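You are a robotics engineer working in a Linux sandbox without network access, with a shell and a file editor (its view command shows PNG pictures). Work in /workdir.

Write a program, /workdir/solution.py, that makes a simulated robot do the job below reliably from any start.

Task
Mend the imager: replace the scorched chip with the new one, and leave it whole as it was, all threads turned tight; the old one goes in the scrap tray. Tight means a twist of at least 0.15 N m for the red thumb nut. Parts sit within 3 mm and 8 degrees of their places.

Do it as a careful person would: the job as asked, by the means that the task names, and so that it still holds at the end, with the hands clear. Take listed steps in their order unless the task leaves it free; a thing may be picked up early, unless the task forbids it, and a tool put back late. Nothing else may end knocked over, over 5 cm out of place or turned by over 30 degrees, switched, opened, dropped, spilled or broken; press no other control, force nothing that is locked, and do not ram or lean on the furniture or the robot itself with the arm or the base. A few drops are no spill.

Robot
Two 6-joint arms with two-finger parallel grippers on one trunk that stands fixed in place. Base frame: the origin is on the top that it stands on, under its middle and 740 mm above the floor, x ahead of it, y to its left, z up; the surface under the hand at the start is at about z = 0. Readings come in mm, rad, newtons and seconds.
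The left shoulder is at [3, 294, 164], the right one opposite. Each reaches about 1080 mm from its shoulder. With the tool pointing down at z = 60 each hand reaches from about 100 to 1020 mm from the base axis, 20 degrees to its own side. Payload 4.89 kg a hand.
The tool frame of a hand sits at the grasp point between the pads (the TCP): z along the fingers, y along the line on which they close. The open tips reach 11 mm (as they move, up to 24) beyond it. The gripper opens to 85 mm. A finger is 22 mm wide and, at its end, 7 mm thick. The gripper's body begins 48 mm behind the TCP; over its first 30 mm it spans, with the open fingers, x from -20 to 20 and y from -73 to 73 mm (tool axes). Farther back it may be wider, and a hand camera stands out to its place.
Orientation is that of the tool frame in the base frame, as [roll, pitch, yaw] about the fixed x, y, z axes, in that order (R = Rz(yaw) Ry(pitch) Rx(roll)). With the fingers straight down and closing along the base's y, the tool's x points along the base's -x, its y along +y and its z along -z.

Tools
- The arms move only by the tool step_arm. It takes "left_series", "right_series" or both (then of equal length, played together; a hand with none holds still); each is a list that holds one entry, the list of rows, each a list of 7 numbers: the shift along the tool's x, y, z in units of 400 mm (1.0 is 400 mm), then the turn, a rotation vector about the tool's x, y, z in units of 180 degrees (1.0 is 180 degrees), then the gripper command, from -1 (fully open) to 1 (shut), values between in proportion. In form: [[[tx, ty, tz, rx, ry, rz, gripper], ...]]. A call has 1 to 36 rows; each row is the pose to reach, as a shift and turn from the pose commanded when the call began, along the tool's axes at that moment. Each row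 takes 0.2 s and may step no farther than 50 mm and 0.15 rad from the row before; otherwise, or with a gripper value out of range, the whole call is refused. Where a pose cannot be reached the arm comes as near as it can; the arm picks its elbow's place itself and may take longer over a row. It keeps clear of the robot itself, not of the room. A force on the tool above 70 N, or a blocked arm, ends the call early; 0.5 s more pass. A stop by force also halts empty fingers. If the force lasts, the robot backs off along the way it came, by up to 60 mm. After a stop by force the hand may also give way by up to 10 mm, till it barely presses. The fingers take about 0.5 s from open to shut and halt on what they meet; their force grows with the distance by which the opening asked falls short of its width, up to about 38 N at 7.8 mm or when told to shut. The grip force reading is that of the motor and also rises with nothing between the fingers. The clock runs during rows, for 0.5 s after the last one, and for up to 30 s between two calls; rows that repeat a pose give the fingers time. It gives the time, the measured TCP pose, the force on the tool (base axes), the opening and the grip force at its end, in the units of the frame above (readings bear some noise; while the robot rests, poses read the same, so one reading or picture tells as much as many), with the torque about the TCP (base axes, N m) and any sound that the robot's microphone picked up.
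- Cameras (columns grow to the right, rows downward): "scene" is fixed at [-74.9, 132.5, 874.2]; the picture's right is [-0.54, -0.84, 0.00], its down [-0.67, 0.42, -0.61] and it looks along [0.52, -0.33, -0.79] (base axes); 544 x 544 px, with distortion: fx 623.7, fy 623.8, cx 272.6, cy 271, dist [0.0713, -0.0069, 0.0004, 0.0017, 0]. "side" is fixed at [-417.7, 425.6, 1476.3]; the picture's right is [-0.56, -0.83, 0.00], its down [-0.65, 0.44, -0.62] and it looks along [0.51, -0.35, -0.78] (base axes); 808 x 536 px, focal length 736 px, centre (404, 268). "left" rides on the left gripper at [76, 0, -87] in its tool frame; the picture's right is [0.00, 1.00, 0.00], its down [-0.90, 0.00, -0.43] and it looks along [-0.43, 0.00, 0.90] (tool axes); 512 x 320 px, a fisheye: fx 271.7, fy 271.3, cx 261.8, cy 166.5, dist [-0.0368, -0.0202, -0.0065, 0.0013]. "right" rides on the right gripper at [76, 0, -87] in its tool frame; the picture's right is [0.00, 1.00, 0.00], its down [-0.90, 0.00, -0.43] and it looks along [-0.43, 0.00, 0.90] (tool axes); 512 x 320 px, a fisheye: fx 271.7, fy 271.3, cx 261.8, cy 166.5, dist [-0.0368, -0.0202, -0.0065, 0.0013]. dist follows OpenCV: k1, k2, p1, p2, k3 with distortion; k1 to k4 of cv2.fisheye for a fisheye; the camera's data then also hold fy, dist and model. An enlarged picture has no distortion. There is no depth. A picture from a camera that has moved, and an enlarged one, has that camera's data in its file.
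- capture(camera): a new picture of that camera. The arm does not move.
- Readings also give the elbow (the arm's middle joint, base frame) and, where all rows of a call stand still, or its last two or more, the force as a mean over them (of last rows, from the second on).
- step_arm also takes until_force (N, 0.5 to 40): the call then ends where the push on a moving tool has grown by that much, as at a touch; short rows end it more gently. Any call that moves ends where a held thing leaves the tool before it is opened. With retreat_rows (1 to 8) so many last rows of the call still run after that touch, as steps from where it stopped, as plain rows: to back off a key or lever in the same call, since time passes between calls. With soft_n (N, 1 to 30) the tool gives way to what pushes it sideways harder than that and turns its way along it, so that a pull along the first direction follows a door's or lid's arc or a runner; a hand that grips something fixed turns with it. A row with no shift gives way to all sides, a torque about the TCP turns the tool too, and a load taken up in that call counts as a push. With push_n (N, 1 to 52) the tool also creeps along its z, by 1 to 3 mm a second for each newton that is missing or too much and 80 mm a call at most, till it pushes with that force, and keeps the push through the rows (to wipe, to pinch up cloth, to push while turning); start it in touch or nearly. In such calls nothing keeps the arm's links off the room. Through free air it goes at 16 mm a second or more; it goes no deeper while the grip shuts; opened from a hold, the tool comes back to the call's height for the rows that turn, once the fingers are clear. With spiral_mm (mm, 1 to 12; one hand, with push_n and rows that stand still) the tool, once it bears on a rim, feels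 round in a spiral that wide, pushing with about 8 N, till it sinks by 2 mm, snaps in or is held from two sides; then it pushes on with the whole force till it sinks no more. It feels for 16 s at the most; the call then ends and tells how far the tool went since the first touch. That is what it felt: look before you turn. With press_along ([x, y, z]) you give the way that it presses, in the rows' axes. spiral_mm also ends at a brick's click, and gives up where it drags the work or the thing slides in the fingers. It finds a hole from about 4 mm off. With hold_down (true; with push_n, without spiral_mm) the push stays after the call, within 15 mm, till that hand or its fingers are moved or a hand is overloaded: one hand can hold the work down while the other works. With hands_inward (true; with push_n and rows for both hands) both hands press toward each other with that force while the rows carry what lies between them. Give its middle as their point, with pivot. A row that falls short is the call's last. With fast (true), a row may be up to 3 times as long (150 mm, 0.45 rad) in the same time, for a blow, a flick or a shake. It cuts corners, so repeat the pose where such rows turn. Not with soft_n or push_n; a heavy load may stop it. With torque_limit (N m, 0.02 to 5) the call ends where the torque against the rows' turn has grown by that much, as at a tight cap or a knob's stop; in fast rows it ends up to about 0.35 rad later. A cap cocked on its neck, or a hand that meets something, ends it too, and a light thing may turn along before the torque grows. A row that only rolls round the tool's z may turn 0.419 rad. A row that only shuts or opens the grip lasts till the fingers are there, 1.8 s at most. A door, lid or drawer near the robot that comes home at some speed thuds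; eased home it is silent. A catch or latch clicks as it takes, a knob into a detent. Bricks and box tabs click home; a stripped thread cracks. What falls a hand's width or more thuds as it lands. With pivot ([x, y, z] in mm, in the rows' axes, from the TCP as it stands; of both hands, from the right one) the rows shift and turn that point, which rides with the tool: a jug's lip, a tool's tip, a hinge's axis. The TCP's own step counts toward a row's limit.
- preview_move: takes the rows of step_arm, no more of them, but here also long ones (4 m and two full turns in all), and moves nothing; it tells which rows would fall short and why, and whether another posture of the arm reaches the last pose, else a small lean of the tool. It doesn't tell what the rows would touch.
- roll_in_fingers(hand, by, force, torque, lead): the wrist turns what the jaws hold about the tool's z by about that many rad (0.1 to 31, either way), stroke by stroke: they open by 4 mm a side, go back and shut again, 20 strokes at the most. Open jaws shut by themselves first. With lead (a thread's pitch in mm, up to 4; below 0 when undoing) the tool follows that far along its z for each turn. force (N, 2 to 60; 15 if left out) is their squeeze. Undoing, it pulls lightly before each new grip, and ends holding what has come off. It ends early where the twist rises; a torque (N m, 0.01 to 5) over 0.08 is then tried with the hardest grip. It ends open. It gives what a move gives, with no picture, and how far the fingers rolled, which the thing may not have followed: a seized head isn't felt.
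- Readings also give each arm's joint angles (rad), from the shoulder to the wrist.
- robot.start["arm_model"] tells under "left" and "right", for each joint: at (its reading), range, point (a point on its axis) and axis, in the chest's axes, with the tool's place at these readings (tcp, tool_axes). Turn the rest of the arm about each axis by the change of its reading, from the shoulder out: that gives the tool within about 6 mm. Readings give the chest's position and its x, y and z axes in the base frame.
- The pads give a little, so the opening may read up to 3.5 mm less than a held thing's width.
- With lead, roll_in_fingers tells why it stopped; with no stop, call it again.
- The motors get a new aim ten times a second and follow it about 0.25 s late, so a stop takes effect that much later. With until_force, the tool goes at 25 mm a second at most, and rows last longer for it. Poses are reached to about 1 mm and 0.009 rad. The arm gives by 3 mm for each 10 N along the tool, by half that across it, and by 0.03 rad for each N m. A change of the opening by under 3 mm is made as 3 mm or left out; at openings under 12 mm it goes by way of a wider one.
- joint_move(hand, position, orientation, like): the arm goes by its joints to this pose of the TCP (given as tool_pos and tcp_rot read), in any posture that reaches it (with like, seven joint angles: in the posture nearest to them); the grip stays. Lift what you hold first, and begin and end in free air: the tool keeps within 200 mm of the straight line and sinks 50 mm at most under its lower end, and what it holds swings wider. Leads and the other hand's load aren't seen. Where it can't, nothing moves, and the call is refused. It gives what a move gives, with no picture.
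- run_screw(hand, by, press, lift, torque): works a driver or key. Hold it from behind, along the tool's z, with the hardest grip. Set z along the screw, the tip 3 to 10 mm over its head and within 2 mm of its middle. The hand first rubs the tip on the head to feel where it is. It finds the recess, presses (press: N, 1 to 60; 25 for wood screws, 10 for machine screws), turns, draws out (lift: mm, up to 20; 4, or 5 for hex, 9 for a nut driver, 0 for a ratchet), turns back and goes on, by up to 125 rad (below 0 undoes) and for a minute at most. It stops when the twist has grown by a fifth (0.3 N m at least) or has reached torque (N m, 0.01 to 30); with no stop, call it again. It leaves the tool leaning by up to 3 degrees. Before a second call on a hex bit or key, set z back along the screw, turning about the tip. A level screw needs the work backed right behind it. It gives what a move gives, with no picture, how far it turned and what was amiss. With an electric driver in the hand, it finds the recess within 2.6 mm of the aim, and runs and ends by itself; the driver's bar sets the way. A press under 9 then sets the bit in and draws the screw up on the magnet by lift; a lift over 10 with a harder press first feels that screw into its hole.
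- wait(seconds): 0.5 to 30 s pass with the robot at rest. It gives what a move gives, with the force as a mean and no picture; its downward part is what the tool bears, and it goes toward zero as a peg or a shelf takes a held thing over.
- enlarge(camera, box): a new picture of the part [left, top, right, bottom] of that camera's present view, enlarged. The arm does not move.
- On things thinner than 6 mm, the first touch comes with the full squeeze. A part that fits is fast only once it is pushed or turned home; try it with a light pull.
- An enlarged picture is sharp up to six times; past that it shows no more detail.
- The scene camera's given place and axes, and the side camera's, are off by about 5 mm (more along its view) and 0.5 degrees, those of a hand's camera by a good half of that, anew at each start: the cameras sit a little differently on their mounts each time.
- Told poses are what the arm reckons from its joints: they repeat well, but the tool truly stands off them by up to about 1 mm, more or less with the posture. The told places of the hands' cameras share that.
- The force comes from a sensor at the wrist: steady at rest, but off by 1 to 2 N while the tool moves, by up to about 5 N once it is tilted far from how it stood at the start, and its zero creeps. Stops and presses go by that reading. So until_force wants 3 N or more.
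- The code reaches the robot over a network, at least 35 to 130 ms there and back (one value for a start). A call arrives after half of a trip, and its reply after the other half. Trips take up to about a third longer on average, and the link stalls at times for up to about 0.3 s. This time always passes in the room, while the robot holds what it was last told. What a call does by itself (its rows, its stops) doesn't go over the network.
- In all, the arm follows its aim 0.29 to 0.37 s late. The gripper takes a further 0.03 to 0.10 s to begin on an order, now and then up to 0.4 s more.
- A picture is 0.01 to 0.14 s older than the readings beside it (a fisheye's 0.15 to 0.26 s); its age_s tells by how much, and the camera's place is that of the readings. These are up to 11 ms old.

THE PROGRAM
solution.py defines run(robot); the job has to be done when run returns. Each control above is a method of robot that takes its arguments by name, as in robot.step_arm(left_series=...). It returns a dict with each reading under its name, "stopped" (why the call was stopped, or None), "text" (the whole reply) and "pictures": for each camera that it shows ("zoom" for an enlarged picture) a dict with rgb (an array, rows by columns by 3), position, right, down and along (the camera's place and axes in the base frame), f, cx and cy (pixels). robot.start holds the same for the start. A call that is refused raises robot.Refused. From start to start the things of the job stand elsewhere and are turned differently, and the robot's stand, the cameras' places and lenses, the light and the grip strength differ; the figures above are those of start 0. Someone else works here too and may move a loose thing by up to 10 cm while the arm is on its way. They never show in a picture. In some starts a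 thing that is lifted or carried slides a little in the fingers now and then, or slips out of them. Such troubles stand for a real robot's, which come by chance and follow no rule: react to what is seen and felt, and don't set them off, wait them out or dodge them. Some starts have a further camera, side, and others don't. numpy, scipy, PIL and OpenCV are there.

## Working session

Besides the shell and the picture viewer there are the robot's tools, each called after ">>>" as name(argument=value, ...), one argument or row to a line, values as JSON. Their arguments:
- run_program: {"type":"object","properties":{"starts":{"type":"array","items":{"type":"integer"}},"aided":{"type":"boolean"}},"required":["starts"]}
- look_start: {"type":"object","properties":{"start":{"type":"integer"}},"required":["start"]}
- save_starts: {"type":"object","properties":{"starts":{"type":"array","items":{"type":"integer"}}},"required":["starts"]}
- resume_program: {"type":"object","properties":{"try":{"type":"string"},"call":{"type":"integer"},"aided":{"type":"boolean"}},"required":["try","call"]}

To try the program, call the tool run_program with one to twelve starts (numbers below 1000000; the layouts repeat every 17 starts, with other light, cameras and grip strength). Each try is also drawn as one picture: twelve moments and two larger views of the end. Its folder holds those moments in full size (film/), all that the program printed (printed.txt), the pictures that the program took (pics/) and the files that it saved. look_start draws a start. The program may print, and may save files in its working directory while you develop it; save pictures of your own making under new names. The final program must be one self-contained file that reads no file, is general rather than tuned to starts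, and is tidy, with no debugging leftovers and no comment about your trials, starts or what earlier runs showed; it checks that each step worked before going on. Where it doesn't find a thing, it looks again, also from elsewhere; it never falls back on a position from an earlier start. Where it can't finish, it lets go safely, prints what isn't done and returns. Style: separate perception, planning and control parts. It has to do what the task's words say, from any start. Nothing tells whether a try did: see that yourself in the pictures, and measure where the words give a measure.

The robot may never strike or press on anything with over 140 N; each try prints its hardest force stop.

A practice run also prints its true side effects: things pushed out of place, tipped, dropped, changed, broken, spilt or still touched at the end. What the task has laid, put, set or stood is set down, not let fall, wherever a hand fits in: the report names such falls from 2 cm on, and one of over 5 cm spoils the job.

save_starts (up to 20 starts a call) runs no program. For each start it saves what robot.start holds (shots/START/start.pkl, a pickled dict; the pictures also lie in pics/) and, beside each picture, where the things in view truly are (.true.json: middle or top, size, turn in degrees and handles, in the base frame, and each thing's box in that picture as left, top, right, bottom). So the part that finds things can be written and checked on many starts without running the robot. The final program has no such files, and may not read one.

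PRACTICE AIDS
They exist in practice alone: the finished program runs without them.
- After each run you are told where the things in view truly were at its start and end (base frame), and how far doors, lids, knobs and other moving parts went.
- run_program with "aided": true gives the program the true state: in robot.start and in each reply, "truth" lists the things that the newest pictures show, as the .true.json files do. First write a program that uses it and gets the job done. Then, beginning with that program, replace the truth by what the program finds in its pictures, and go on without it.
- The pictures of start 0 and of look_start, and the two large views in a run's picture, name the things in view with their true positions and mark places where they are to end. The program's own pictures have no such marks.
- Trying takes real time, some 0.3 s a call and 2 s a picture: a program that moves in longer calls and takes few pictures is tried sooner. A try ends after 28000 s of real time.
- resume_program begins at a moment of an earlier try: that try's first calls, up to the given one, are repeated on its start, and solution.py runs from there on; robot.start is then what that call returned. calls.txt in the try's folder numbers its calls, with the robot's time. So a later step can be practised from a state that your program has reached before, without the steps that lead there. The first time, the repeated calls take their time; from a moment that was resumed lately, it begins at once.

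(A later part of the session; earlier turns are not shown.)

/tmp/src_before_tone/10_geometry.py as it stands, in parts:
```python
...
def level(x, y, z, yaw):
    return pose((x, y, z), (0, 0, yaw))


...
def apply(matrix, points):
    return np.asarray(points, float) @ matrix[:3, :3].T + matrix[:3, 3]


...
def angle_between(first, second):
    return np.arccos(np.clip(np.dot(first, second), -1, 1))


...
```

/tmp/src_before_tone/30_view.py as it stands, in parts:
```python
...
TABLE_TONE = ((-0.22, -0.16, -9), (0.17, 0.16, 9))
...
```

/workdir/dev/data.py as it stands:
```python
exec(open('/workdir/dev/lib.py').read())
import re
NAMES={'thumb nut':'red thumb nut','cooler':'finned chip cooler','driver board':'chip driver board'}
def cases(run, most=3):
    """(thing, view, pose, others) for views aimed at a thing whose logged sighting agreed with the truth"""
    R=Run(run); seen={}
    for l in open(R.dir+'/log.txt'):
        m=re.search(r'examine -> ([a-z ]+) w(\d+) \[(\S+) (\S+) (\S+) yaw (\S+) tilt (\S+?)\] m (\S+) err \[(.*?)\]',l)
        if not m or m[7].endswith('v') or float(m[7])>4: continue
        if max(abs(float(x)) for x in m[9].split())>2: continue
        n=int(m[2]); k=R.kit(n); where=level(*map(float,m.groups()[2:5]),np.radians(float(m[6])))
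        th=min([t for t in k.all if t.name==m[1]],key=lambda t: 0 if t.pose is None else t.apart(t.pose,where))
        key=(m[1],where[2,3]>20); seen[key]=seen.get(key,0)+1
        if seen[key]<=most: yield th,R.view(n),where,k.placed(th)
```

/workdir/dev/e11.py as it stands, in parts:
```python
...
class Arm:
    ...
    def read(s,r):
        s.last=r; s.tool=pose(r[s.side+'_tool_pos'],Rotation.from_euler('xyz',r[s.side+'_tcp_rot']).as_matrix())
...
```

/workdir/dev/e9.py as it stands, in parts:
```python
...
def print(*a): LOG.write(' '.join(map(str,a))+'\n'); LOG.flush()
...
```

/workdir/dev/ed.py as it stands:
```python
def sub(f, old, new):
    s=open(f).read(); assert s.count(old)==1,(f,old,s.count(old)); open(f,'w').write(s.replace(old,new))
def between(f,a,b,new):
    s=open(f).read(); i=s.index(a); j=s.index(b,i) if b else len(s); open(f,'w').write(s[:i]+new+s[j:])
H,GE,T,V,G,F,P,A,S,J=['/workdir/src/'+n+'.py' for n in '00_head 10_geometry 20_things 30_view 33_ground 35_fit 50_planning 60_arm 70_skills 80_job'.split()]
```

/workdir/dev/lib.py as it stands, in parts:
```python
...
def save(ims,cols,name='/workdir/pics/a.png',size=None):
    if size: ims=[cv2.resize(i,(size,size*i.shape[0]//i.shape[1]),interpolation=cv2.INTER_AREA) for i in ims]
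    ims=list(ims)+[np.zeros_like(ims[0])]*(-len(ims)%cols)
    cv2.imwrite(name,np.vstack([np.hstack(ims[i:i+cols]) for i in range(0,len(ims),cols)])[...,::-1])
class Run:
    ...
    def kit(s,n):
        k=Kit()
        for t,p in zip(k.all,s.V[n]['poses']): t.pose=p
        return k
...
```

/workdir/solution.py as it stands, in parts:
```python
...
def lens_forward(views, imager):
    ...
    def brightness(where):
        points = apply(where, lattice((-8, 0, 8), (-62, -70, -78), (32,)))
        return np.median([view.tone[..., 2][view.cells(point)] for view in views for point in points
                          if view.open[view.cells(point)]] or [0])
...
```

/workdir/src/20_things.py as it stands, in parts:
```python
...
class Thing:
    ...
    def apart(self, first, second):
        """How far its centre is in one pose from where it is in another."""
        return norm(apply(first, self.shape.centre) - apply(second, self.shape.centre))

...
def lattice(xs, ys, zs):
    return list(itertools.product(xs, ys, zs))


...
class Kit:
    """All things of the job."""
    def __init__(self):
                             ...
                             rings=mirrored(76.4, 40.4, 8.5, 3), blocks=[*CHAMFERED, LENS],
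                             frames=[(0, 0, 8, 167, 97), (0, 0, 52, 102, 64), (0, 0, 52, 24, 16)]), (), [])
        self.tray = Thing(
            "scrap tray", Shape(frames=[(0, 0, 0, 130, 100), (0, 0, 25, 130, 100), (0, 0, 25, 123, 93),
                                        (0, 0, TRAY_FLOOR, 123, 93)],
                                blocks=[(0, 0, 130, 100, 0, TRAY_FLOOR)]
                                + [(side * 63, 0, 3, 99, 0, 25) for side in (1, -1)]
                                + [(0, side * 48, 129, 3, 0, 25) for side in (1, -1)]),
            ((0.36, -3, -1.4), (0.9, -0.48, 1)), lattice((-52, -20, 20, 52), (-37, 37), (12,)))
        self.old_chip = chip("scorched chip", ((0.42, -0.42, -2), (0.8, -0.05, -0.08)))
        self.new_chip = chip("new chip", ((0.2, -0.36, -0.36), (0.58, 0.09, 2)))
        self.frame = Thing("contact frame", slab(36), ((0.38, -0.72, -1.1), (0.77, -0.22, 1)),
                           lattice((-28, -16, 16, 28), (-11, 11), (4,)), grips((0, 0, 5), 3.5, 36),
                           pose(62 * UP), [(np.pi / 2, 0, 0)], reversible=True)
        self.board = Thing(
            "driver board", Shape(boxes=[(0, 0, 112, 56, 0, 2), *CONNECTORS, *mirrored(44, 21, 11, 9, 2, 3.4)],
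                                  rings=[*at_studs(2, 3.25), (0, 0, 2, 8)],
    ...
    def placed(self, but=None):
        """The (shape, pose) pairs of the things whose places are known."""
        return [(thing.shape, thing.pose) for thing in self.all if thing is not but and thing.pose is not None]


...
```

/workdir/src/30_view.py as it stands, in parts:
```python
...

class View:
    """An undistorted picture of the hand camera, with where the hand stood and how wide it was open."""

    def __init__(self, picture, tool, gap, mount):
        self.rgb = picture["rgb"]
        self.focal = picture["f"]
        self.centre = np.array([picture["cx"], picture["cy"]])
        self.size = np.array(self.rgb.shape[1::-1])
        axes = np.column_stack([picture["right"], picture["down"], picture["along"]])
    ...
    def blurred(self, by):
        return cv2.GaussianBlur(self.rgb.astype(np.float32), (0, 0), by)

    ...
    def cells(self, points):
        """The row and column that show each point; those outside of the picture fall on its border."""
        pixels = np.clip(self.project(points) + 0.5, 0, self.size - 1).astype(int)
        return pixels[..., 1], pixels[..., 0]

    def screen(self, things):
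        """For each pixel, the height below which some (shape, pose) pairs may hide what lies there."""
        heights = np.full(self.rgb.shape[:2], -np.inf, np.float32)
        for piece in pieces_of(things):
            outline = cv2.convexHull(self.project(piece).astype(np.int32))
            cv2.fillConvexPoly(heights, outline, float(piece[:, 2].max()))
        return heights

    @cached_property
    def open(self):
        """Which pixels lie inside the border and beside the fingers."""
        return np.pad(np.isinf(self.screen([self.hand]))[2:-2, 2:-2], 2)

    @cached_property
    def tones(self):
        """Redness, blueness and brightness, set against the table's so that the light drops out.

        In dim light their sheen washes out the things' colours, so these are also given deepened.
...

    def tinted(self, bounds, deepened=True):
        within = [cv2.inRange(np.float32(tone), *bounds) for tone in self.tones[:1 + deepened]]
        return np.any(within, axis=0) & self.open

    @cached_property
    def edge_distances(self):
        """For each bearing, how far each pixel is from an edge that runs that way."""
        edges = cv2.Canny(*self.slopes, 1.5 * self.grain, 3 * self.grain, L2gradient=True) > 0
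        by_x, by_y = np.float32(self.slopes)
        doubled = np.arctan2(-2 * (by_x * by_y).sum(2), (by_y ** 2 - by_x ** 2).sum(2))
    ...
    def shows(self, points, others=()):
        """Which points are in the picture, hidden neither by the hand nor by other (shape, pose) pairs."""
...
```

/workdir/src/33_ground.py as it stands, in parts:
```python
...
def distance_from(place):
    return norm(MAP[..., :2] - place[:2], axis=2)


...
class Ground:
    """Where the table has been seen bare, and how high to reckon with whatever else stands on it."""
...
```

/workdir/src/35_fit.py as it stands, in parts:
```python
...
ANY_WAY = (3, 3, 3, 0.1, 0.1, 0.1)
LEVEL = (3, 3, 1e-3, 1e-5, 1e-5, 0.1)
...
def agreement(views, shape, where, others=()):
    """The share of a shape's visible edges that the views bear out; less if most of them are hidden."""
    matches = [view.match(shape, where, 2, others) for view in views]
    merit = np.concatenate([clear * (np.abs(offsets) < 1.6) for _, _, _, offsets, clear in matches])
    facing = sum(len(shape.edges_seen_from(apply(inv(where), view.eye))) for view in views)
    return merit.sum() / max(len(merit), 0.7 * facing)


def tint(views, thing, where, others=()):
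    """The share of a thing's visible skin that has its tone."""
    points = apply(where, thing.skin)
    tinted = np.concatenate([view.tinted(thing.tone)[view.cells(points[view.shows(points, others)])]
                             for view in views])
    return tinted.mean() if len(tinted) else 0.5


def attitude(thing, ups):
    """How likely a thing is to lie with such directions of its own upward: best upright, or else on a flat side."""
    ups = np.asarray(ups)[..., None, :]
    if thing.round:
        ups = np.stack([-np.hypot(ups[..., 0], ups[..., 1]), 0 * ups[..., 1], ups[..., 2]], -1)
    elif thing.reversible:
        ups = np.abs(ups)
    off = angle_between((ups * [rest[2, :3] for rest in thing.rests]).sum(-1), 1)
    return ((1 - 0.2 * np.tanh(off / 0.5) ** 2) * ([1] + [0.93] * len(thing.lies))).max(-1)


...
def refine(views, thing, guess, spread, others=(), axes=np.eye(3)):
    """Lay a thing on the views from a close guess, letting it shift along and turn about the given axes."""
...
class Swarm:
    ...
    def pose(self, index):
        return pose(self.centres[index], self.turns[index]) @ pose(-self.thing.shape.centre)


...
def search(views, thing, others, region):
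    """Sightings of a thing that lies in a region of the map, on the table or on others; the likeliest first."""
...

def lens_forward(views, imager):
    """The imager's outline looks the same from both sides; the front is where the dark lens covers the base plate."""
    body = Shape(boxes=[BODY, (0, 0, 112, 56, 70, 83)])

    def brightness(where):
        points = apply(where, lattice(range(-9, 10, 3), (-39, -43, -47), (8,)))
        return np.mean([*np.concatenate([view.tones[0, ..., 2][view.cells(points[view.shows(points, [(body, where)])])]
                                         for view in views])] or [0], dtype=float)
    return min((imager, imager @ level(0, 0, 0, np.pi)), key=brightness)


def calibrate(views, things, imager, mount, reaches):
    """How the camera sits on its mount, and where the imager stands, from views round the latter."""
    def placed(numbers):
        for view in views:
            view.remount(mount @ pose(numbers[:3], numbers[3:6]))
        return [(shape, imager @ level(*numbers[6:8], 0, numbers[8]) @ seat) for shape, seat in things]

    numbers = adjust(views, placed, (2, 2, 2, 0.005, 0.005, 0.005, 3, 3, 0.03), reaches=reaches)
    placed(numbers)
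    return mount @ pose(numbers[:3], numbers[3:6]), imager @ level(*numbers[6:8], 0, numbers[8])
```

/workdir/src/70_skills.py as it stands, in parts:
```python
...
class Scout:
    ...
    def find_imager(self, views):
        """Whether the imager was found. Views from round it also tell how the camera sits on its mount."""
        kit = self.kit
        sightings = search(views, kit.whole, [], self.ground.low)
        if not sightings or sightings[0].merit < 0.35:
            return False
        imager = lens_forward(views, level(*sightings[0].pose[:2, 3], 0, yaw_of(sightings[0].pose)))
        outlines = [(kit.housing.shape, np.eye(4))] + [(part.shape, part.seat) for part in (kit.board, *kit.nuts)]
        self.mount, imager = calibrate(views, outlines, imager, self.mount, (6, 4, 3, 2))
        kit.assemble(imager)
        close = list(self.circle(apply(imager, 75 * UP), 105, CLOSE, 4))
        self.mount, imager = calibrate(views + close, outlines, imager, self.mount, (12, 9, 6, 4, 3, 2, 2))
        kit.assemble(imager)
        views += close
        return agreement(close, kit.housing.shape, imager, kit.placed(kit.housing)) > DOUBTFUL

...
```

```bash
cd /workdir; cat > dev/tmp.py <<'E'
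exec(open('/workdir/dev/ed.py').read())
between(F,"def lens_forward","def calibrate",'''def lens_forward(views, shape, imager):
    """The imager's outline looks the same from both sides; the front is where the dark lens covers the base plate."""
    def brightness(where):
        points = apply(where, lattice(range(-9, 10, 3), (-39, -43, -47), (8,)))
        shades = [float(view.tones[0, ..., 2][view.cells(point)])
                  for view in views for point in points[view.shows(points, [(shape, where)])]]
        return np.mean(shades or [0])
    return min((imager, imager @ level(0, 0, 0, np.pi)), key=brightness)


''')
sub(S,"lens_forward(views, level(","lens_forward(views, kit.whole.shape, level(")
E
python3 dev/tmp.py
cat > dev/t2.py <<'E'
exec(open('/workdir/dev/data.py').read())
rows={}
for run in sys.argv[1:]:
    for th,v,where,others in cases(run,3):
        s=refine([v],th,where,ANY_WAY if th.grips else LEVEL,others)
        rows.setdefault((th.name,'start12' in run),[]).append((agreement([v],th.shape,s.pose,others),tint([v],th,s.pose,others),v.tinted(th.tone).mean()))
for n,r in sorted(rows.items()): print(n,len(r),np.percentile(r,[0,10,50,100],axis=0).T.round(2).tolist())
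E
python3 dev/t2.py 025_start12 025_start4 025_start6 025_start7 021_start3 021_start8 017_start10 017_start14; grep -n "examine" runs/025_start12/log.txt | grep -v tray | cut -c1-150 | head -40
```

```text
('backing plate', False) 27 [[0.69, 0.74, 0.88, 0.96], [1.0, 1.0, 1.0, 1.0], [0.05, 0.06, 0.06, 0.07]]
('backing plate', True) 5 [[0.61, 0.61, 0.64, 0.72], [0.88, 0.92, 1.0, 1.0], [0.09, 0.09, 0.09, 0.12]]
('contact frame', False) 28 [[0.81, 0.85, 0.93, 0.97], [1.0, 1.0, 1.0, 1.0], [0.06, 0.08, 0.08, 0.15]]
('cooler', False) 28 [[0.76, 0.78, 0.84, 0.91], [1.0, 1.0, 1.0, 1.0], [0.08, 0.08, 0.23, 0.31]]
('cooler', True) 3 [[0.78, 0.79, 0.83, 0.85], [1.0, 1.0, 1.0, 1.0], [0.09, 0.1, 0.11, 0.39]]
('driver board', False) 26 [[0.76, 0.8, 0.91, 0.96], [1.0, 1.0, 1.0, 1.0], [0.09, 0.1, 0.11, 0.11]]
('driver board', True) 6 [[0.75, 0.75, 0.78, 0.82], [0.08, 0.08, 0.88, 1.0], [0.02, 0.02, 0.1, 0.17]]
('new chip', False) 21 [[0.74, 0.85, 0.94, 0.97], [0.9, 0.9, 1.0, 1.0], [0.02, 0.03, 0.18, 0.33]]
('scorched chip', False) 14 [[0.74, 0.77, 0.84, 0.9], [0.9, 0.9, 1.0, 1.0], [0.03, 0.03, 0.03, 0.03]]
('scrap tray', False) 21 [[0.74, 0.8, 0.87, 0.96], [0.75, 0.88, 1.0, 1.0], [0.22, 0.24, 0.26, 0.28]]
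('scrap tray', True) 3 [[0.51, 0.53, 0.59, 0.63], [0.38, 0.4, 0.5, 0.5], [0.16, 0.17, 0.18, 0.2]]
('thumb nut', False) 40 [[0.73, 0.76, 0.85, 0.95], [1.0, 1.0, 1.0, 1.0], [0.01, 0.01, 0.02, 0.03]]
('thumb nut', True) 4 [[0.53, 0.55, 0.64, 0.73], [1.0, 1.0, 1.0, 1.0], [0.02, 0.02, 0.03, 0.04]]
65: 394.9 examine -> new chip w73 [233.7 -338.3 10.3 yaw 79 tilt 4.1v] m 0.70 err [ 0.  -0.3  0.5] T yaw -101.0 tilt 0 
69: 409.3 examine -> thumb nut w76 [215.4 -156.3 84.8 yaw 135 tilt 0.3] m 0.63 err [-0.5 -0.3 -0.2] T yaw -45.0 tilt 0 
77: 547.4 examine -> thumb nut w80 [320.1 -293.7 0.0 yaw 165 tilt 0.0] m 0.57 err [0.1 0.3 0. ] T yaw -55.0 tilt 0 
79: 551.4 examine -> thumb nut w81 [268.6 -207.7 85.0 yaw 135 tilt 2.1] m 0.74 err [ 0.3  0.8 -0. ] T yaw -45.0 tilt 0 
87: 680.4 examine -> thumb nut w85 [354.6 -251.7 0.0 yaw 119 tilt 0.0] m 0.57 err [-0.4  0.3  0. ] T yaw -7.0 tilt 0 cpu 3.1
89: 689.5 examine -> cooler w87 [242.1 -183.1 79.2 yaw 135 tilt 2.2] m 0.75 err [ 0.4  0.1 -0.8] T yaw -45.0 tilt 0 
96: 731.0 examine -> cooler w92 [534.5 -167.7 -0.0 yaw 135 tilt 0.0] m 0.49 err [ 0.5  0.3 -0. ] T yaw -45.0 tilt 0 cpu 5.5
100: 760.6 examine -> cooler w98 [526.7 -165.4 16.2 yaw 11 tilt 87.4] m 0.21 err [ 0.7 -3.4  6.6] T yaw -45.0 tilt 0 cpu 5.1
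103: 776.9 examine -> cooler w101 [535.1 -167.1 -2.9 yaw -43 tilt 10.4] m 0.32 err [ 1.3 -0.9 -3.1] T yaw -45.0 tilt 0 cpu 4.8
107: 818.5 examine -> cooler w108 [536.9 -172.2 1.0 yaw 122 tilt 2.5] m 0.26 err [ 3.3 -4.2  1. ] T yaw -45.0 tilt 0 cpu 4.8
110: 836.8 examine -> cooler w111 [261.6 -175.2 98.7 yaw 135 tilt 5.1v] m 0.27 err [-273.1   -7.7   78.7] T yaw -45.0 tilt 0 cpu 4.3
114: 877.8 examine -> cooler w118 [536.2 -169.1 -0.1 yaw -44 tilt 6.5] m 0.22 err [ 2.7 -2.1 -0.2] T yaw -45.0 tilt 0 cpu 3.9
117: 894.9 examine -> cooler w121 [228.6 -171.9 75.7 yaw 50 tilt 9.3] m 0.13 err [-304.    -3.    75.5] T yaw -45.0 tilt 0 cpu 3.9
119: 905.8 examine -> cooler w123 [534.5 -167.5 -0.4 yaw -45 tilt 0.4] m 0.77 err [ 0.5  0.4 -0.4] T yaw -45.0 tilt 0 
122: 922.9 examine -> cooler w126 [531.1 -164.5 -0.0 yaw -45 tilt 0.0] m 0.41 err [-2.9  3.5 -0. ] T yaw -45.0 tilt 0 cpu 4.3
126: 940.9 examine -> backing plate w129 [242.3 -182.4 73.0 yaw -45 tilt 1.4] m 0.44 err [ 0.2 -0.4  1. ] T yaw -45.0 tilt 0 cpu 3.6
130: 967.7 examine -> backing plate w135 [242.1 -182.4 72.6 yaw -45 tilt 1.1] m 0.35 err [ 0.1 -0.5  0.6] T yaw -45.0 tilt 0 cpu 3.2
133: 985.7 examine -> backing plate w138 [235.6 -171.4 84.9 yaw -44 tilt 22.6] m 0.08 err [-7.5 11.7 12.5] T yaw -45.0 tilt 0 
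137:1020.4 examine -> backing plate w145 [109.1 -295.9 13.6 yaw 46 tilt 78.5v] m 0.12 err [-130.1 -116.7  -63.2] T yaw -45.0 tilt 0 cpu 3.2
140:1034.4 examine -> backing plate w148 [242.4 -182.3 73.0 yaw 135 tilt 0.9] m 0.51 err [ 0.4 -0.3  1. ] T yaw -45.0 tilt 0 
143:1048.3 examine -> backing plate w151 [242.2 -182.5 72.0 yaw 135 tilt 1.9] m 0.46 err [ 0.  -0.5 -0. ] T yaw -45.0 tilt 0 cpu 3.3
147:1089.8 examine -> backing plate w158 [242.3 -182.3 72.4 yaw -45 tilt 0.3] m 0.64 err [ 0.3 -0.3  0.4] T yaw -45.0 tilt 0 cpu 3.1
150:1103.7 examine -> backing plate w161 [242.3 -182.5 72.4 yaw -45 tilt 1.8] m 0.53 err [ 0.2 -0.5  0.4] T yaw -45.0 tilt 0 cpu 3.2
153:1118.9 examine -> backing plate w164 [240.5 -159.3 98.2 yaw -43 tilt 87.8] m 0.19 err [-4.4 19.9 22.4] T yaw -45.0 tilt 0 
156:1134.1 examine -> backing plate w167 [136.7 25.4 -2.2 yaw 139 tilt 88.5] m 0.01 err [-102.6  210.4  -78.1] T yaw -45.0 tilt 0 
163:1178.9 examine -> backing plate w172 [339.6 -501.9 0.4 yaw -45 tilt 1.3] m 0.55 err [ 0.6 -0.   0.4] T yaw -45.0 tilt 0 cpu 3.0
167:1204.8 examine -> backing plate w178 [339.5 -502.1 -0.0 yaw 135 tilt 0.0] m 0.59 err [ 0.5 -0.1 -0. ] T yaw -45.0 tilt 0 cpu 3.1
171:1221.4 examine -> driver board w181 [241.8 -182.4 70.8 yaw -45 tilt 0.9] m 0.40 err [-0.3 -0.4  0.3] T yaw -45.0 tilt 0 cpu 4.3
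175:1249.1 examine -> driver board w187 [241.9 -182.3 70.4 yaw 135 tilt 0.3] m 0.41 err [-0.1 -0.4 -0.1] T yaw -45.0 tilt 0 cpu 4.2
178:1264.6 examine -> driver board w190 [377.9 -252.8 16.9 yaw 45 tilt 23.2v] m 0.06 err [137.7 -72.6 -66. ] T yaw -45.0 tilt 0 cpu 3.5
181:1277.5 examine -> driver board w193 [382.3 -307.6 16.2 yaw 128 tilt 72.5] m 0.01 err [ 145.2 -121.8  -58.8] T yaw -45.0 tilt 0 
185:1314.0 examine -> driver board w200 [369.8 -331.8 19.0 yaw -46 tilt 31.6v] m 0.04 err [ 129.8 -147.1  -63.5] T yaw -45.0 tilt 0 
188:1325.1 examine -> driver board w203 [420.2 -307.8 27.8 yaw 135 tilt 8.9] m 0.04 err [ 178.  -126.8  -42.8] T yaw -45.0 tilt 0 
191:1336.2 examine -> driver board w206 [376.6 -296.4 14.4 yaw 133 tilt 79.0] m 0.01 err [ 139.7 -110.7  -61.4] T yaw -45.0 tilt 0 
195:1374.3 examine -> driver board w213 [242.1 -182.0 68.0 yaw 135 tilt 5.4] m 0.30 err [-0.  -0.6 -2.5] T yaw -45.0 tilt 0 cpu 4.2
198:1389.0 examine -> driver board w216 [241.9 -182.4 70.5 yaw -45 tilt 0.1] m 0.39 err [-0.1 -0.4  0. ] T yaw -45.0 tilt 0 cpu 3.8
201:1403.1 examine -> driver board w219 [241.9 -182.5 70.5 yaw 135 tilt 0.3] m 0.39 err [-0.1 -0.5  0. ] T yaw -45.0 tilt 0 cpu 3.5
207:1428.8 examine -> driver board w223 [242.2 -181.9 70.5 yaw 135 tilt 0.1] m 0.49 err [ 0.1  0.  -0. ] T yaw -45.0 tilt 0 cpu 4.4
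211:1456.9 examine -> driver board w229 [242.3 -182.1 70.5 yaw -45 tilt 0.2] m 0.44 err [ 0.3 -0.1 -0. ] T yaw -45.0 tilt 0 cpu 4.4
214:1471.8 examine -> driver board w232 [242.2 -182.1 70.4 yaw -45 tilt 0.1] m 0.46 err [ 0.2 -0.1 -0.1] T yaw -45.0 tilt 0 cpu 4.5
```

```bash
cd /workdir; cat > dev/tmp.py <<'E'
exec(open('/workdir/dev/data.py').read())
R=Run('025_start12'); ims=[]; ms=[]
k=Kit()
for n,th in ((179,k.board),(180,k.board),(181,k.board),(223,k.board),(10,k.tray),(72,k.new_chip)):
    v=R.view(n); print(n,v.grain,len(v.tones))
    ims.append(np.uint8(255*np.clip(v.rgb/110,0,1)**0.8)); m=np.zeros_like(v.rgb); m[v.tinted(th.tone)]=(255,255,255); m[v.tinted(TABLE_TONE,False)]+=np.uint8((0,90,90)); ms.append(m)
save(ims+ms,6,size=320)
E
python3 dev/tmp.py
```

```text
179 80.65978 2
180 83.92557 2
181 77.89737 2
223 77.16217 2
10 76.423164 2
72 70.18547 2
```

View /workdir/pics/a.png

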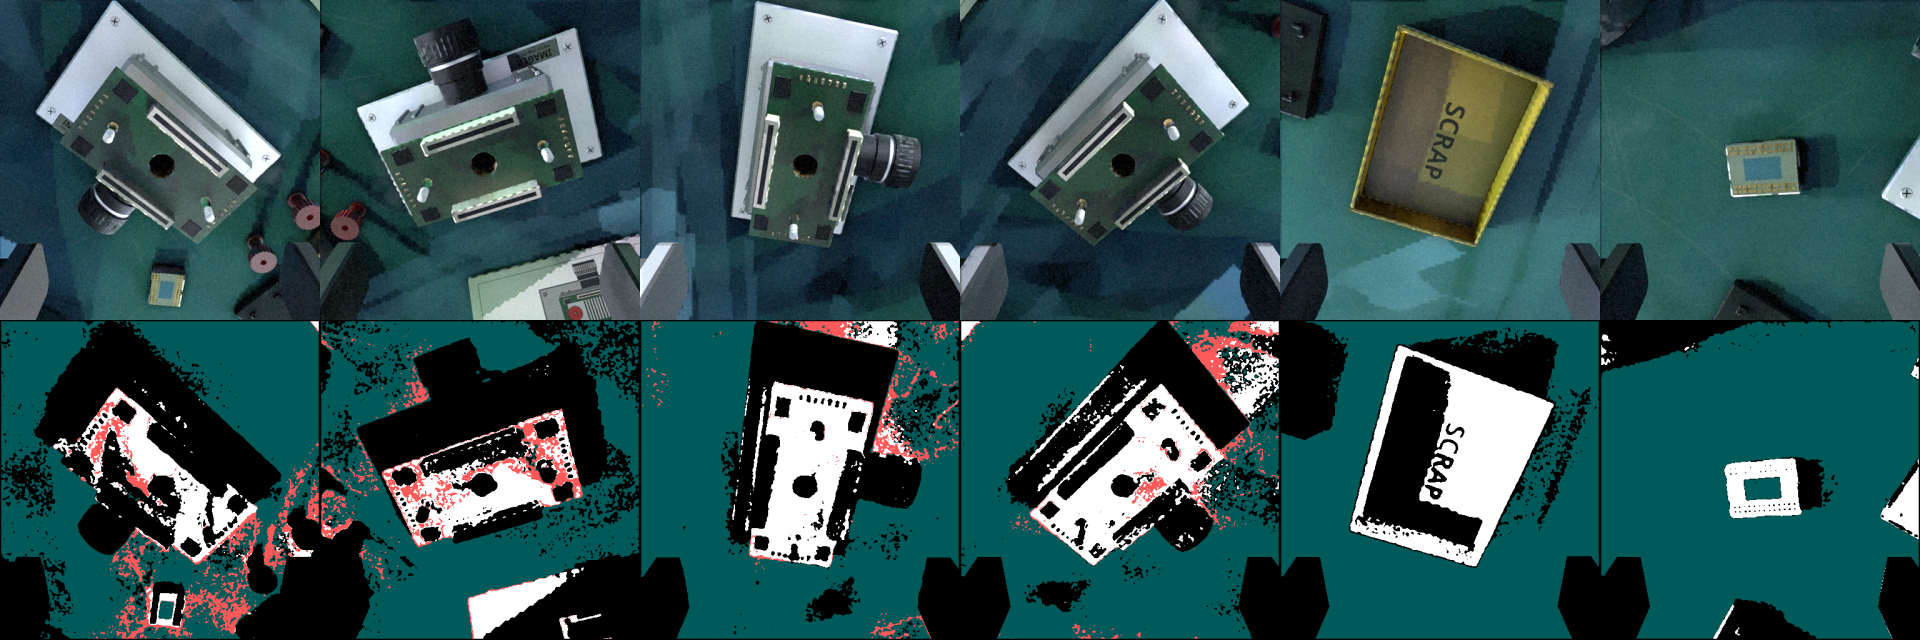

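```bash
cd /workdir; cat > dev/tmp.py <<'E'
exec(open('/workdir/dev/data.py').read())
def reslope(v,s):
    smooth=v.blurred(s); v.slopes=[np.int16(cv2.Sobel(smooth, cv2.CV_32F, 1 - k, k, scale=8).round()) for k in (0, 1)]
    v.grain=max(16, np.median(norm(np.dstack(v.slopes).astype(np.float32), axis=2)))
rng=np.random.default_rng(0)
for run in ('025_start12','017_start10','025_start7','021_start8','025_start4','021_start13','017_start14','025_start18'):
    cs=list(cases(run,1)); out=[]
    for s in (0.9,1.3,1.7):
        good,bad,g,err=[],[],[],[]
        for th,v,where,others in cs:
            reslope(v,s); g.append(v.grain); sp=ANY_WAY if th.grips else LEVEL
            r=refine([v],th,where,sp,others); good.append(agreement([v],th.shape,r.pose,others)); err.append(th.apart(r.pose,where))
            for k in range(2):
                w=pose((*rng.normal(size=2)*15,0))@where@level(0,0,0,rng.uniform(.4,2.7))
                if not th.round: bad.append(agreement([v],th.shape,refine([v],th,w,sp,others).pose,others))
        out.append(f"s{s} g{np.median(g):.0f} good {np.min(good):.2f}/{np.mean(good):.2f} bad {np.mean(bad):.2f}/{np.max(bad):.2f} e{np.mean(err):.1f}")
    print(run,' | '.join(out))
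E
python3 dev/tmp.py
```

```text
025_start12 s0.9 g75 good 0.53/0.70 bad 0.11/0.23 e0.5 | s1.3 g51 good 0.52/0.70 bad 0.10/0.28 e0.6 | s1.7 g37 good 0.54/0.70 bad 0.09/0.23 e0.7
017_start10 s0.9 g85 good 0.69/0.80 bad 0.10/0.16 e0.8 | s1.3 g60 good 0.71/0.79 bad 0.10/0.25 e0.8 | s1.7 g45 good 0.67/0.77 bad 0.09/0.17 e0.9
025_start7 s0.9 g95 good 0.79/0.88 bad 0.12/0.36 e0.9 | s1.3 g72 good 0.76/0.86 bad 0.10/0.22 e0.9 | s1.7 g59 good 0.67/0.82 bad 0.11/0.21 e1.1
021_start8 s0.9 g61 good 0.81/0.90 bad 0.10/0.20 e0.7 | s1.3 g52 good 0.77/0.87 bad 0.13/0.39 e0.6 | s1.7 g47 good 0.76/0.85 bad 0.10/0.21 e0.7
025_start4 s0.9 g92 good 0.72/0.86 bad 0.10/0.26 e0.8 | s1.3 g70 good 0.70/0.84 bad 0.09/0.23 e0.8 | s1.7 g59 good 0.66/0.81 bad 0.10/0.24 e0.8
021_start13 s0.9 g63 good 0.85/0.92 bad 0.12/0.21 e0.7 | s1.3 g51 good 0.77/0.90 bad 0.12/0.48 e0.7 | s1.7 g46 good 0.75/0.86 bad 0.10/0.19 e0.7
017_start14 s0.9 g94 good 0.74/0.86 bad 0.12/0.47 e0.6 | s1.3 g77 good 0.73/0.84 bad 0.08/0.17 e0.5 | s1.7 g69 good 0.71/0.82 bad 0.08/0.16 e0.5
025_start18 s0.9 g56 good 0.83/0.91 bad 0.12/0.32 e0.8 | s1.3 g50 good 0.81/0.89 bad 0.11/0.25 e0.9 | s1.7 g47 good 0.78/0.85 bad 0.10/0.25 e0.8
```

```bash
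cd /workdir; cat > dev/tmp.py <<'E'
exec(open('/workdir/dev/ed.py').read())
sub(F,'''    off = angle_between((ups * [rest[2, :3] for rest in thing.rests]).sum(-1), 1)
    return ((1 - 0.2 * np.tanh(off / 0.5) ** 2) * ([1] + [0.93] * len(thing.lies))).max(-1)''','''    rests = np.array([rest[2, :3] for rest in thing.rests])
    off = angle_between((ups * rests).sum(-1), 1)
    return ((1 - 0.2 * np.tanh(off / 0.5) ** 2) * (0.92 + 0.08 * rests[:, 2])).max(-1)''')
sub(F,"best upright, or else on a flat side.","best upright, or else on a flat side.")
E
python3 dev/tmp.py
cat > dev/t_dark.py <<'E'
exec(open('/workdir/dev/data.py').read())
R=Run('025_start12'); g=Ground(np.array([60,-420.])); 
def tr(v,th,p):
    t=v.truth.get(NAMES.get(th.name,th.name)); return (apply(p,th.shape.centre)-t['centre']).round(1) if t else ''
for name,ns,local in (('new_chip',(71,72,73),1),('new_chip',(71,72),1),('new_chip',range(8),0),('tray',range(8),0),('tray',(9,10),1),('cooler',(90,91,92),1),('cooler',(93,94,95),0),('cooler',(102,103,104,105),0),('plate',(127,128,129),1),('plate',(130,131,132),0),('board',(179,180,181),1),('board',(182,183,184),0),('board',(194,195,196,197),0)):
    k=R.kit(ns[-1] if ns[-1]>8 else 8); th=getattr(k,name); views=[R.view(n) for n in ns]
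    k.housing.pose=k.housing.pose@level(0,0,0,np.pi)
    c=next(v.truth[NAMES.get(th.name,th.name)]['centre'] for v in views if NAMES.get(th.name,th.name) in v.truth)
    reg=g.low&(distance_from(np.array(c))<70) if local else g.low
    r=search(views,th,k.placed(th),reg)
    print(name,list(ns),' '.join(f"{P(s.pose)} {s.merit:.2f} d{th.apart(s.pose,pose(np.array(c)-th.shape.centre)):.0f}" for s in r[:2]))
E
python3 dev/t_dark.py
```

```text
new_chip [71, 72, 73] [234.3 -338.2 0.5 yaw 79 tilt 2.9] 0.79 d0 [234.4 -338.2 0.6 yaw 79 tilt 3.7] 0.78 d0
new_chip [71, 72] [234.5 -338.3 0.7 yaw 79 tilt 4.4] 0.78 d1 [234.3 -338.4 0.6 yaw 79 tilt 3.3] 0.78 d1
new_chip [0, 1, 2, 3, 4, 5, 6, 7] [234.5 -338.4 -1.0 yaw -100 tilt 1.8] 0.63 d1 [234.7 -338.6 -1.0 yaw -100 tilt 3.7] 0.55 d1
tray [0, 1, 2, 3, 4, 5, 6, 7] [448.6 -306.9 -0.0 yaw 135 tilt 0.0] 0.37 d1 [449.1 -306.4 -0.0 yaw -45 tilt 0.0] 0.36 d2
tray [9, 10] [449.0 -307.5 -0.0 yaw 135 tilt 0.0] 0.42 d1 [455.1 -313.6 -0.0 yaw 135 tilt 0.0] 0.33 d8
cooler [90, 91, 92] [534.4 -167.7 -0.2 yaw 135 tilt 0.2] 0.82 d1 [534.5 -167.5 0.4 yaw 135 tilt 1.1] 0.80 d1
cooler [93, 94, 95] [534.6 -167.6 -0.3 yaw 135 tilt 0.9] 0.82 d1 [534.5 -167.7 2.7 yaw 135 tilt 4.3] 0.79 d3
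cooler [102, 103, 104, 105] [534.8 -167.8 0.6 yaw -45 tilt 1.2] 0.61 d1 [535.0 -166.8 -1.5 yaw -46 tilt 2.7] 0.57 d2
plate [127, 128, 129] [242.3 -182.4 73.0 yaw 135 tilt 0.9] 0.63 d1 [242.3 -182.4 73.0 yaw -45 tilt 1.2] 0.63 d1
plate [130, 131, 132] [242.5 -182.4 71.9 yaw 135 tilt 0.5] 0.68 d1 [242.6 -182.3 72.0 yaw 135 tilt 1.5] 0.68 d1
board [179, 180, 181] [241.7 -182.4 70.4 yaw -45 tilt 0.2] 0.76 d1 [241.7 -182.4 70.6 yaw 135 tilt 0.5] 0.75 d1
board [182, 183, 184] [242.0 -182.4 70.4 yaw -45 tilt 0.6] 0.72 d0 [242.0 -182.4 70.4 yaw -45 tilt 0.6] 0.72 d0
board [194, 195, 196, 197] [242.1 -182.2 69.6 yaw 135 tilt 1.2] 0.51 d1 [241.9 -181.9 67.6 yaw 135 tilt 3.6] 0.47 d3
```

```bash
cd /workdir; cat > dev/tmp.py <<'E'
exec(open('/workdir/dev/ed.py').read())
between(V,"    @cached_property\n    def tones(self):","    @cached_property\n    def edge_distances",'''    def tinted(self, bounds, deepened=True):
        """Which pixels have a tone. In dim light sheen washes out the things' colours, so deepened ones count too."""
        tone = np.float32(self.tone)
        within = cv2.inRange(tone, *bounds)
        if deepened and self.dimness:
            within |= cv2.inRange(tone + np.float32(self.dimness * (tone * (1, 1, 0) - (GREY, 0, 0.5))), *bounds)
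        return (within > 0) & self.open

''')
sub(V,'''axis=2)))

    def blurred''','''axis=2)))
        self.tone, self.dimness = tone_of(self.blurred(1.3))

    def blurred''')
sub(V,'''class View:''','''def tone_of(rgb):
    """Redness, blueness and brightness, set against the table's so that the light drops out; and how dim that is."""
    red, green, blue = cv2.split(np.log(rgb + 14))
    tone = np.dstack([red - green, blue - green, green])
    table = (tone[..., 0] < -0.15) & (np.abs(tone[..., 1]) < 0.25)
    light = np.median(tone[table | ~table.any()], axis=0)
    return np.float16(tone - light), np.clip(1.3 * (4.4 - light[2]), 0, 1.2)


class View:''')
sub(F,"view.tones[0, ..., 2]","view.tone[..., 2]")
sub(F,'''    """The share of a shape's visible edges that the views bear out; less if most of them are hidden."""''','''    """The share of a shape's visible edges that the views bear out: less if most are hidden, more in dim light."""''')
sub(F,"    return merit.sum() / max(len(merit), 0.7 * facing)","    return merit.sum() / max(len(merit), 0.7 * facing) * (1 + 0.17 * np.mean([view.dimness for view in views]))")
sub(T,"((0.36, -3, -1.4), (0.9, -0.48, 1))","((0.36, -3, -1.4), (0.9, -0.33, 1))")
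E
python3 dev/tmp.py; python3 dev/t_dark.py | cut -c1-90; cat dev/t_carve.py | head -30
```

```text
new_chip [71, 72, 73] [234.3 -338.2 0.5 yaw 79 tilt 2.9] 0.89 d0 [234.4 -338.2 0.6 yaw 79 
new_chip [71, 72] [234.5 -338.3 0.7 yaw 79 tilt 4.4] 0.89 d1 [234.3 -338.4 0.6 yaw 79 tilt
new_chip [0, 1, 2, 3, 4, 5, 6, 7] [234.5 -338.4 -1.0 yaw -100 tilt 1.8] 0.74 d1 [234.7 -33
tray [0, 1, 2, 3, 4, 5, 6, 7] [449.1 -306.4 -0.0 yaw -45 tilt 0.0] 0.48 d2 [448.6 -306.8 -
tray [9, 10] [449.0 -307.5 -0.0 yaw 135 tilt 0.0] 0.58 d1 [446.6 -309.9 -0.0 yaw -45 tilt 
cooler [90, 91, 92] [534.4 -167.7 -0.2 yaw 135 tilt 0.2] 0.93 d1 [534.5 -167.5 0.4 yaw 135
cooler [93, 94, 95] [534.6 -167.6 -0.3 yaw 135 tilt 0.9] 0.93 d1 [534.5 -167.7 2.7 yaw 135
cooler [102, 103, 104, 105] [534.8 -167.8 0.6 yaw -45 tilt 1.2] 0.70 d1 [535.0 -166.8 -1.5
plate [127, 128, 129] [242.3 -182.4 73.0 yaw 135 tilt 0.9] 0.75 d1 [242.3 -182.4 73.0 yaw 
plate [130, 131, 132] [242.5 -182.4 71.8 yaw 135 tilt 0.2] 0.80 d1 [242.4 -182.5 71.9 yaw 
board [179, 180, 181] [241.7 -182.4 70.4 yaw -45 tilt 0.2] 0.91 d1 [241.6 -182.6 66.7 yaw 
board [182, 183, 184] [242.0 -182.4 70.4 yaw -45 tilt 0.5] 0.85 d0 [242.0 -182.4 70.5 yaw 
board [194, 195, 196, 197] [242.0 -182.1 70.0 yaw 135 tilt 1.4] 0.54 d1 [242.0 -182.1 70.0
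exec(open('/workdir/dev/lib.py').read())
ims=[]
for name in sys.argv[1:]:
    R=Run(name); g=Ground(np.array([60.,-420])); k=R.kit(10)
    n=[i for i,v in enumerate(R.V) if v['poses'][1] is not None][0]
    views=[R.view(i) for i in range(n)]
    for v in views: v.remount(R.V[10]['mount'])
    t0=time.time(); g.learn(views,k.placed()); dt=time.time()-t0
    t=[t for v in R.V for t in v['truth'] if 'leaflet' in t['name']][0]
    T=level(*t['centre'][:2],0,np.radians(t['yaw'])); loc=apply(inv(T),MAP)
    true=np.where(np.abs(loc[...,0])<210,np.maximum(0,265*(1-np.abs(loc[...,1])/96.5)),0)
    H=g.strange; near=(distance_from(k.housing.pose[:3,3])<165)
    print(name,t['size'],n,f'{dt:.1f}s under',(true-widened(H,6)).max().round(),'nearest',distance_from(k.housing.pose[:3,3])[true>0].min().round(),'max H near',H[near].max(),'true',true[near].max().round())
    im=np.dstack([np.clip(H*.9,0,255),(g.ceiling==0)*90,(H>5)*120]).astype('u1')
    im[heights_of(k.placed())>0]=(255,255,0)
    c=apply(T,[(210,96,0),(-210,96,0),(-210,-96,0),(210,-96,0)])
    cv2.polylines(im,[((c[:,1::-1]-MAP_CORNER[::-1])/CELL).astype(np.int32)],True,(255,255,255))
    for v in views:
        i=((v.eye[:2]-MAP_CORNER)/CELL).astype(int); cv2.circle(im,(int(i[1]),int(i[0])),3,(0,255,255),-1)
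    ims.append(im[::-1,::-1].copy())
save(ims,3,size=440)
```

```bash
cd /workdir; sed -n '/== 9/,$p' runs/025_start6/log.txt | cut -c1-170 | head -48; cat dev/exp2.py | head -20
```

```text
 682.2 == 9 fit the contact frame call 389
 685.7 examine -> contact frame w68 [373.8 -280.1 -0.0 yaw -44 tilt 0.0] m 0.97 err [-0.2 -0.1 -0. ] T yaw -44.0 tilt 180 
 685.7 look_past -> w68 wall 217 
 685.7 choose_grasp -> (0, 0, 5) turn 3.1 tool [373.8 -280.1 27.9 yaw 136 tilt 0.0v] q7 0.8 
 692.2   # 395 STOP stopped in row 8 (right hand): the force on the tool changed by as muc [374.4, -279.1, 39.5] gap 51.9 F [-0.4, 0.3, 1.5] 
 693.5   reach_round !! the fingers met something on their way down
 693.5  pick !! the fingers met something on their way down
 699.5 examine -> contact frame w70 [373.7 -280.2 -0.0 yaw -44 tilt 0.0] m 0.94 err [-0.3 -0.2 -0. ] T yaw -44.0 tilt 180 
 699.5 look_past -> w70 wall 218 
 699.5 choose_grasp -> (0, 0, 5) turn 0.0 tool [372.9 -279.5 28.6 yaw -44 tilt 17.2v] q7 -2.2 
 705.7   # 405 STOP stopped in row 9 (right hand): the force on the tool changed by as muc [371.0, -277.2, 40.6] gap 51.9 F [0.7, 1.2, 0.1] 
 707.1   reach_round !! the fingers met something on their way down
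 707.1  pick !! the fingers met something on their way down
 713.3 examine -> contact frame w72 [373.7 -280.0 -0.0 yaw -44 tilt 0.0] m 0.96 err [-0.3 -0.  -0. ] T yaw -44.0 tilt 180 
 713.3 look_past -> w72 wall 217 
 713.3 choose_grasp -> (0, 0, 5) turn 0.0 tool [373.7 -280.0 27.9 yaw -44 tilt 0.0v] q7 -2.4 
 721.2   # 415 STOP stopped in row 9 (right hand): the force on the tool changed by as muc [374.5, -279.0, 39.4] gap 51.9 F [0.0, -0.2, 1.7] 
 722.5   reach_round !! the fingers met something on their way down
 722.5  pick !! the fingers met something on their way down
 728.5 examine -> contact frame w74 [373.9 -280.2 0.0 yaw -44 tilt 0.0] m 0.96 err [-0.1 -0.2  0. ] T yaw -44.0 tilt 180 
 728.5 look_past -> w74 wall 217 
 728.5 choose_grasp -> (0, 0, 5) turn 3.1 tool [373.9 -280.2 27.9 yaw 136 tilt 0.0v] q7 0.8 
 734.8   # 425 STOP stopped in row 9 (right hand): the force on the tool changed by as muc [374.2, -279.8, 39.7] gap 51.9 F [0.4, 1.0, 0.2] 
 736.1   reach_round !! the fingers met something on their way down
 736.1  pick !! the fingers met something on their way down
 742.1 examine -> contact frame w76 [373.7 -280.1 -0.0 yaw -44 tilt 0.0] m 0.95 err [-0.3 -0.1 -0. ] T yaw -44.0 tilt 180 
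 742.1 look_past -> w76 wall 217 
 742.1 choose_grasp -> (0, 0, 5) turn 0.0 tool [373.7 -280.1 27.9 yaw -44 tilt 0.0v] q7 -2.4 
 748.2   # 435 STOP stopped in row 9 (right hand): the force on the tool changed by as muc [374.2, -279.6, 39.6] gap 51.9 F [-0.5, 0.5, 1.5] 
 749.6   reach_round !! the fingers met something on their way down
 749.6  pick !! the fingers met something on their way down
 755.6 examine -> contact frame w78 [373.7 -280.1 -0.0 yaw -44 tilt 0.0] m 0.96 err [-0.3 -0.1 -0. ] T yaw -44.0 tilt 180 
 755.6 look_past -> w78 wall 217 
 755.6 choose_grasp -> (0, 0, 5) turn 0.0 tool [373.0 -279.4 28.6 yaw -44 tilt 17.2v] q7 -2.2 
 763.3   # 445 STOP stopped in row 9 (right hand): the force on the tool changed by as muc [371.7, -277.6, 40.1] gap 51.9 F [-0.5, 2.0, 1.5] 
 764.6   reach_round !! the fingers met something on their way down
 764.6  pick !! the fingers met something on their way down
 770.8 examine -> contact frame w80 [373.6 -280.0 -0.0 yaw -44 tilt 0.0] m 0.97 err [-0.4  0.  -0. ] T yaw -44.0 tilt 180 
 770.8 look_past -> w80 wall 217 
 770.8 choose_grasp -> (0, 0, 5) turn 3.1 tool [373.6 -280.0 27.9 yaw 136 tilt 0.0v] q7 0.8 
 776.7   # 455 STOP stopped in row 9 (right hand): the force on the tool changed by as muc [374.4, -279.9, 39.2] gap 51.9 F [-0.8, 0.3, 1.0] 
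 778.0   reach_round !! the fingers met something on their way down
 778.0  pick !! the fingers met something on their way down
 779.7 examine -> contact frame w81 [373.6 -280.0 -0.0 yaw -44 tilt 0.0] m 0.92 err [-0.4 -0.  -0. ] T yaw -44.0 tilt 180 
 779.7 look_past -> w81 wall 217 
 779.7 choose_grasp -> (0, 0, 5) turn 0.0 tool [373.6 -280.0 27.9 yaw -44 tilt 0.0v] q7 -2.4 
 788.6   # 462 STOP stopped in row 9 (right hand): the force on the tool changed by as muc [374.4, -279.3, 39.4] gap 51.9 F [0.5, 0.2, 0.2] 
 790.0   reach_round !! the fingers met something on their way down
def _run(robot):
    job = Job(robot); a = job.arm
    d = _pk.load(open('/workdir/runs/021_start16/state15.pkl', 'rb'))
    for t, p in zip(job.kit.all, d['poses']): t.pose = p
    job.scout.mount = d['mount']; a.opening = a.gap
    for nut in job.kit.nuts[::-1]:
        nut.pose = job.kit.seat_of(nut)
        tool, grip = job.hand.over_nut(nut, -0.5); job.hand.close_on(grip)
        base = a.aim
        def rd(t):
            r = robot._r.step_arm(**a._series([t] * 3)); a._read(r); a.aim = t
            T = min([x for x in r['truth'] if 'nut' in x['name']] or [dict(centre=(0,0,0),yaw=None)], key=lambda x: norm(np.array(x['centre']) - nut.centre))
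            return f"{r['right_torque'][2]:.2f}/{T['yaw']}"
        print('gap', a.gap, [f"{np.degrees(k * 0.1):.0f}:" + rd(base @ level(0, 0, 0, k * 0.1)) for k in range(30)])
        r = robot._r.step_arm(**a._series([a.aim] * 5)); print(r['text'][:900], [k for k in r])
        print([robot._r.wait(seconds=0.5)['right_torque'][2] for _ in range(8)])
        job.hand.let_go(grip)
        break
```

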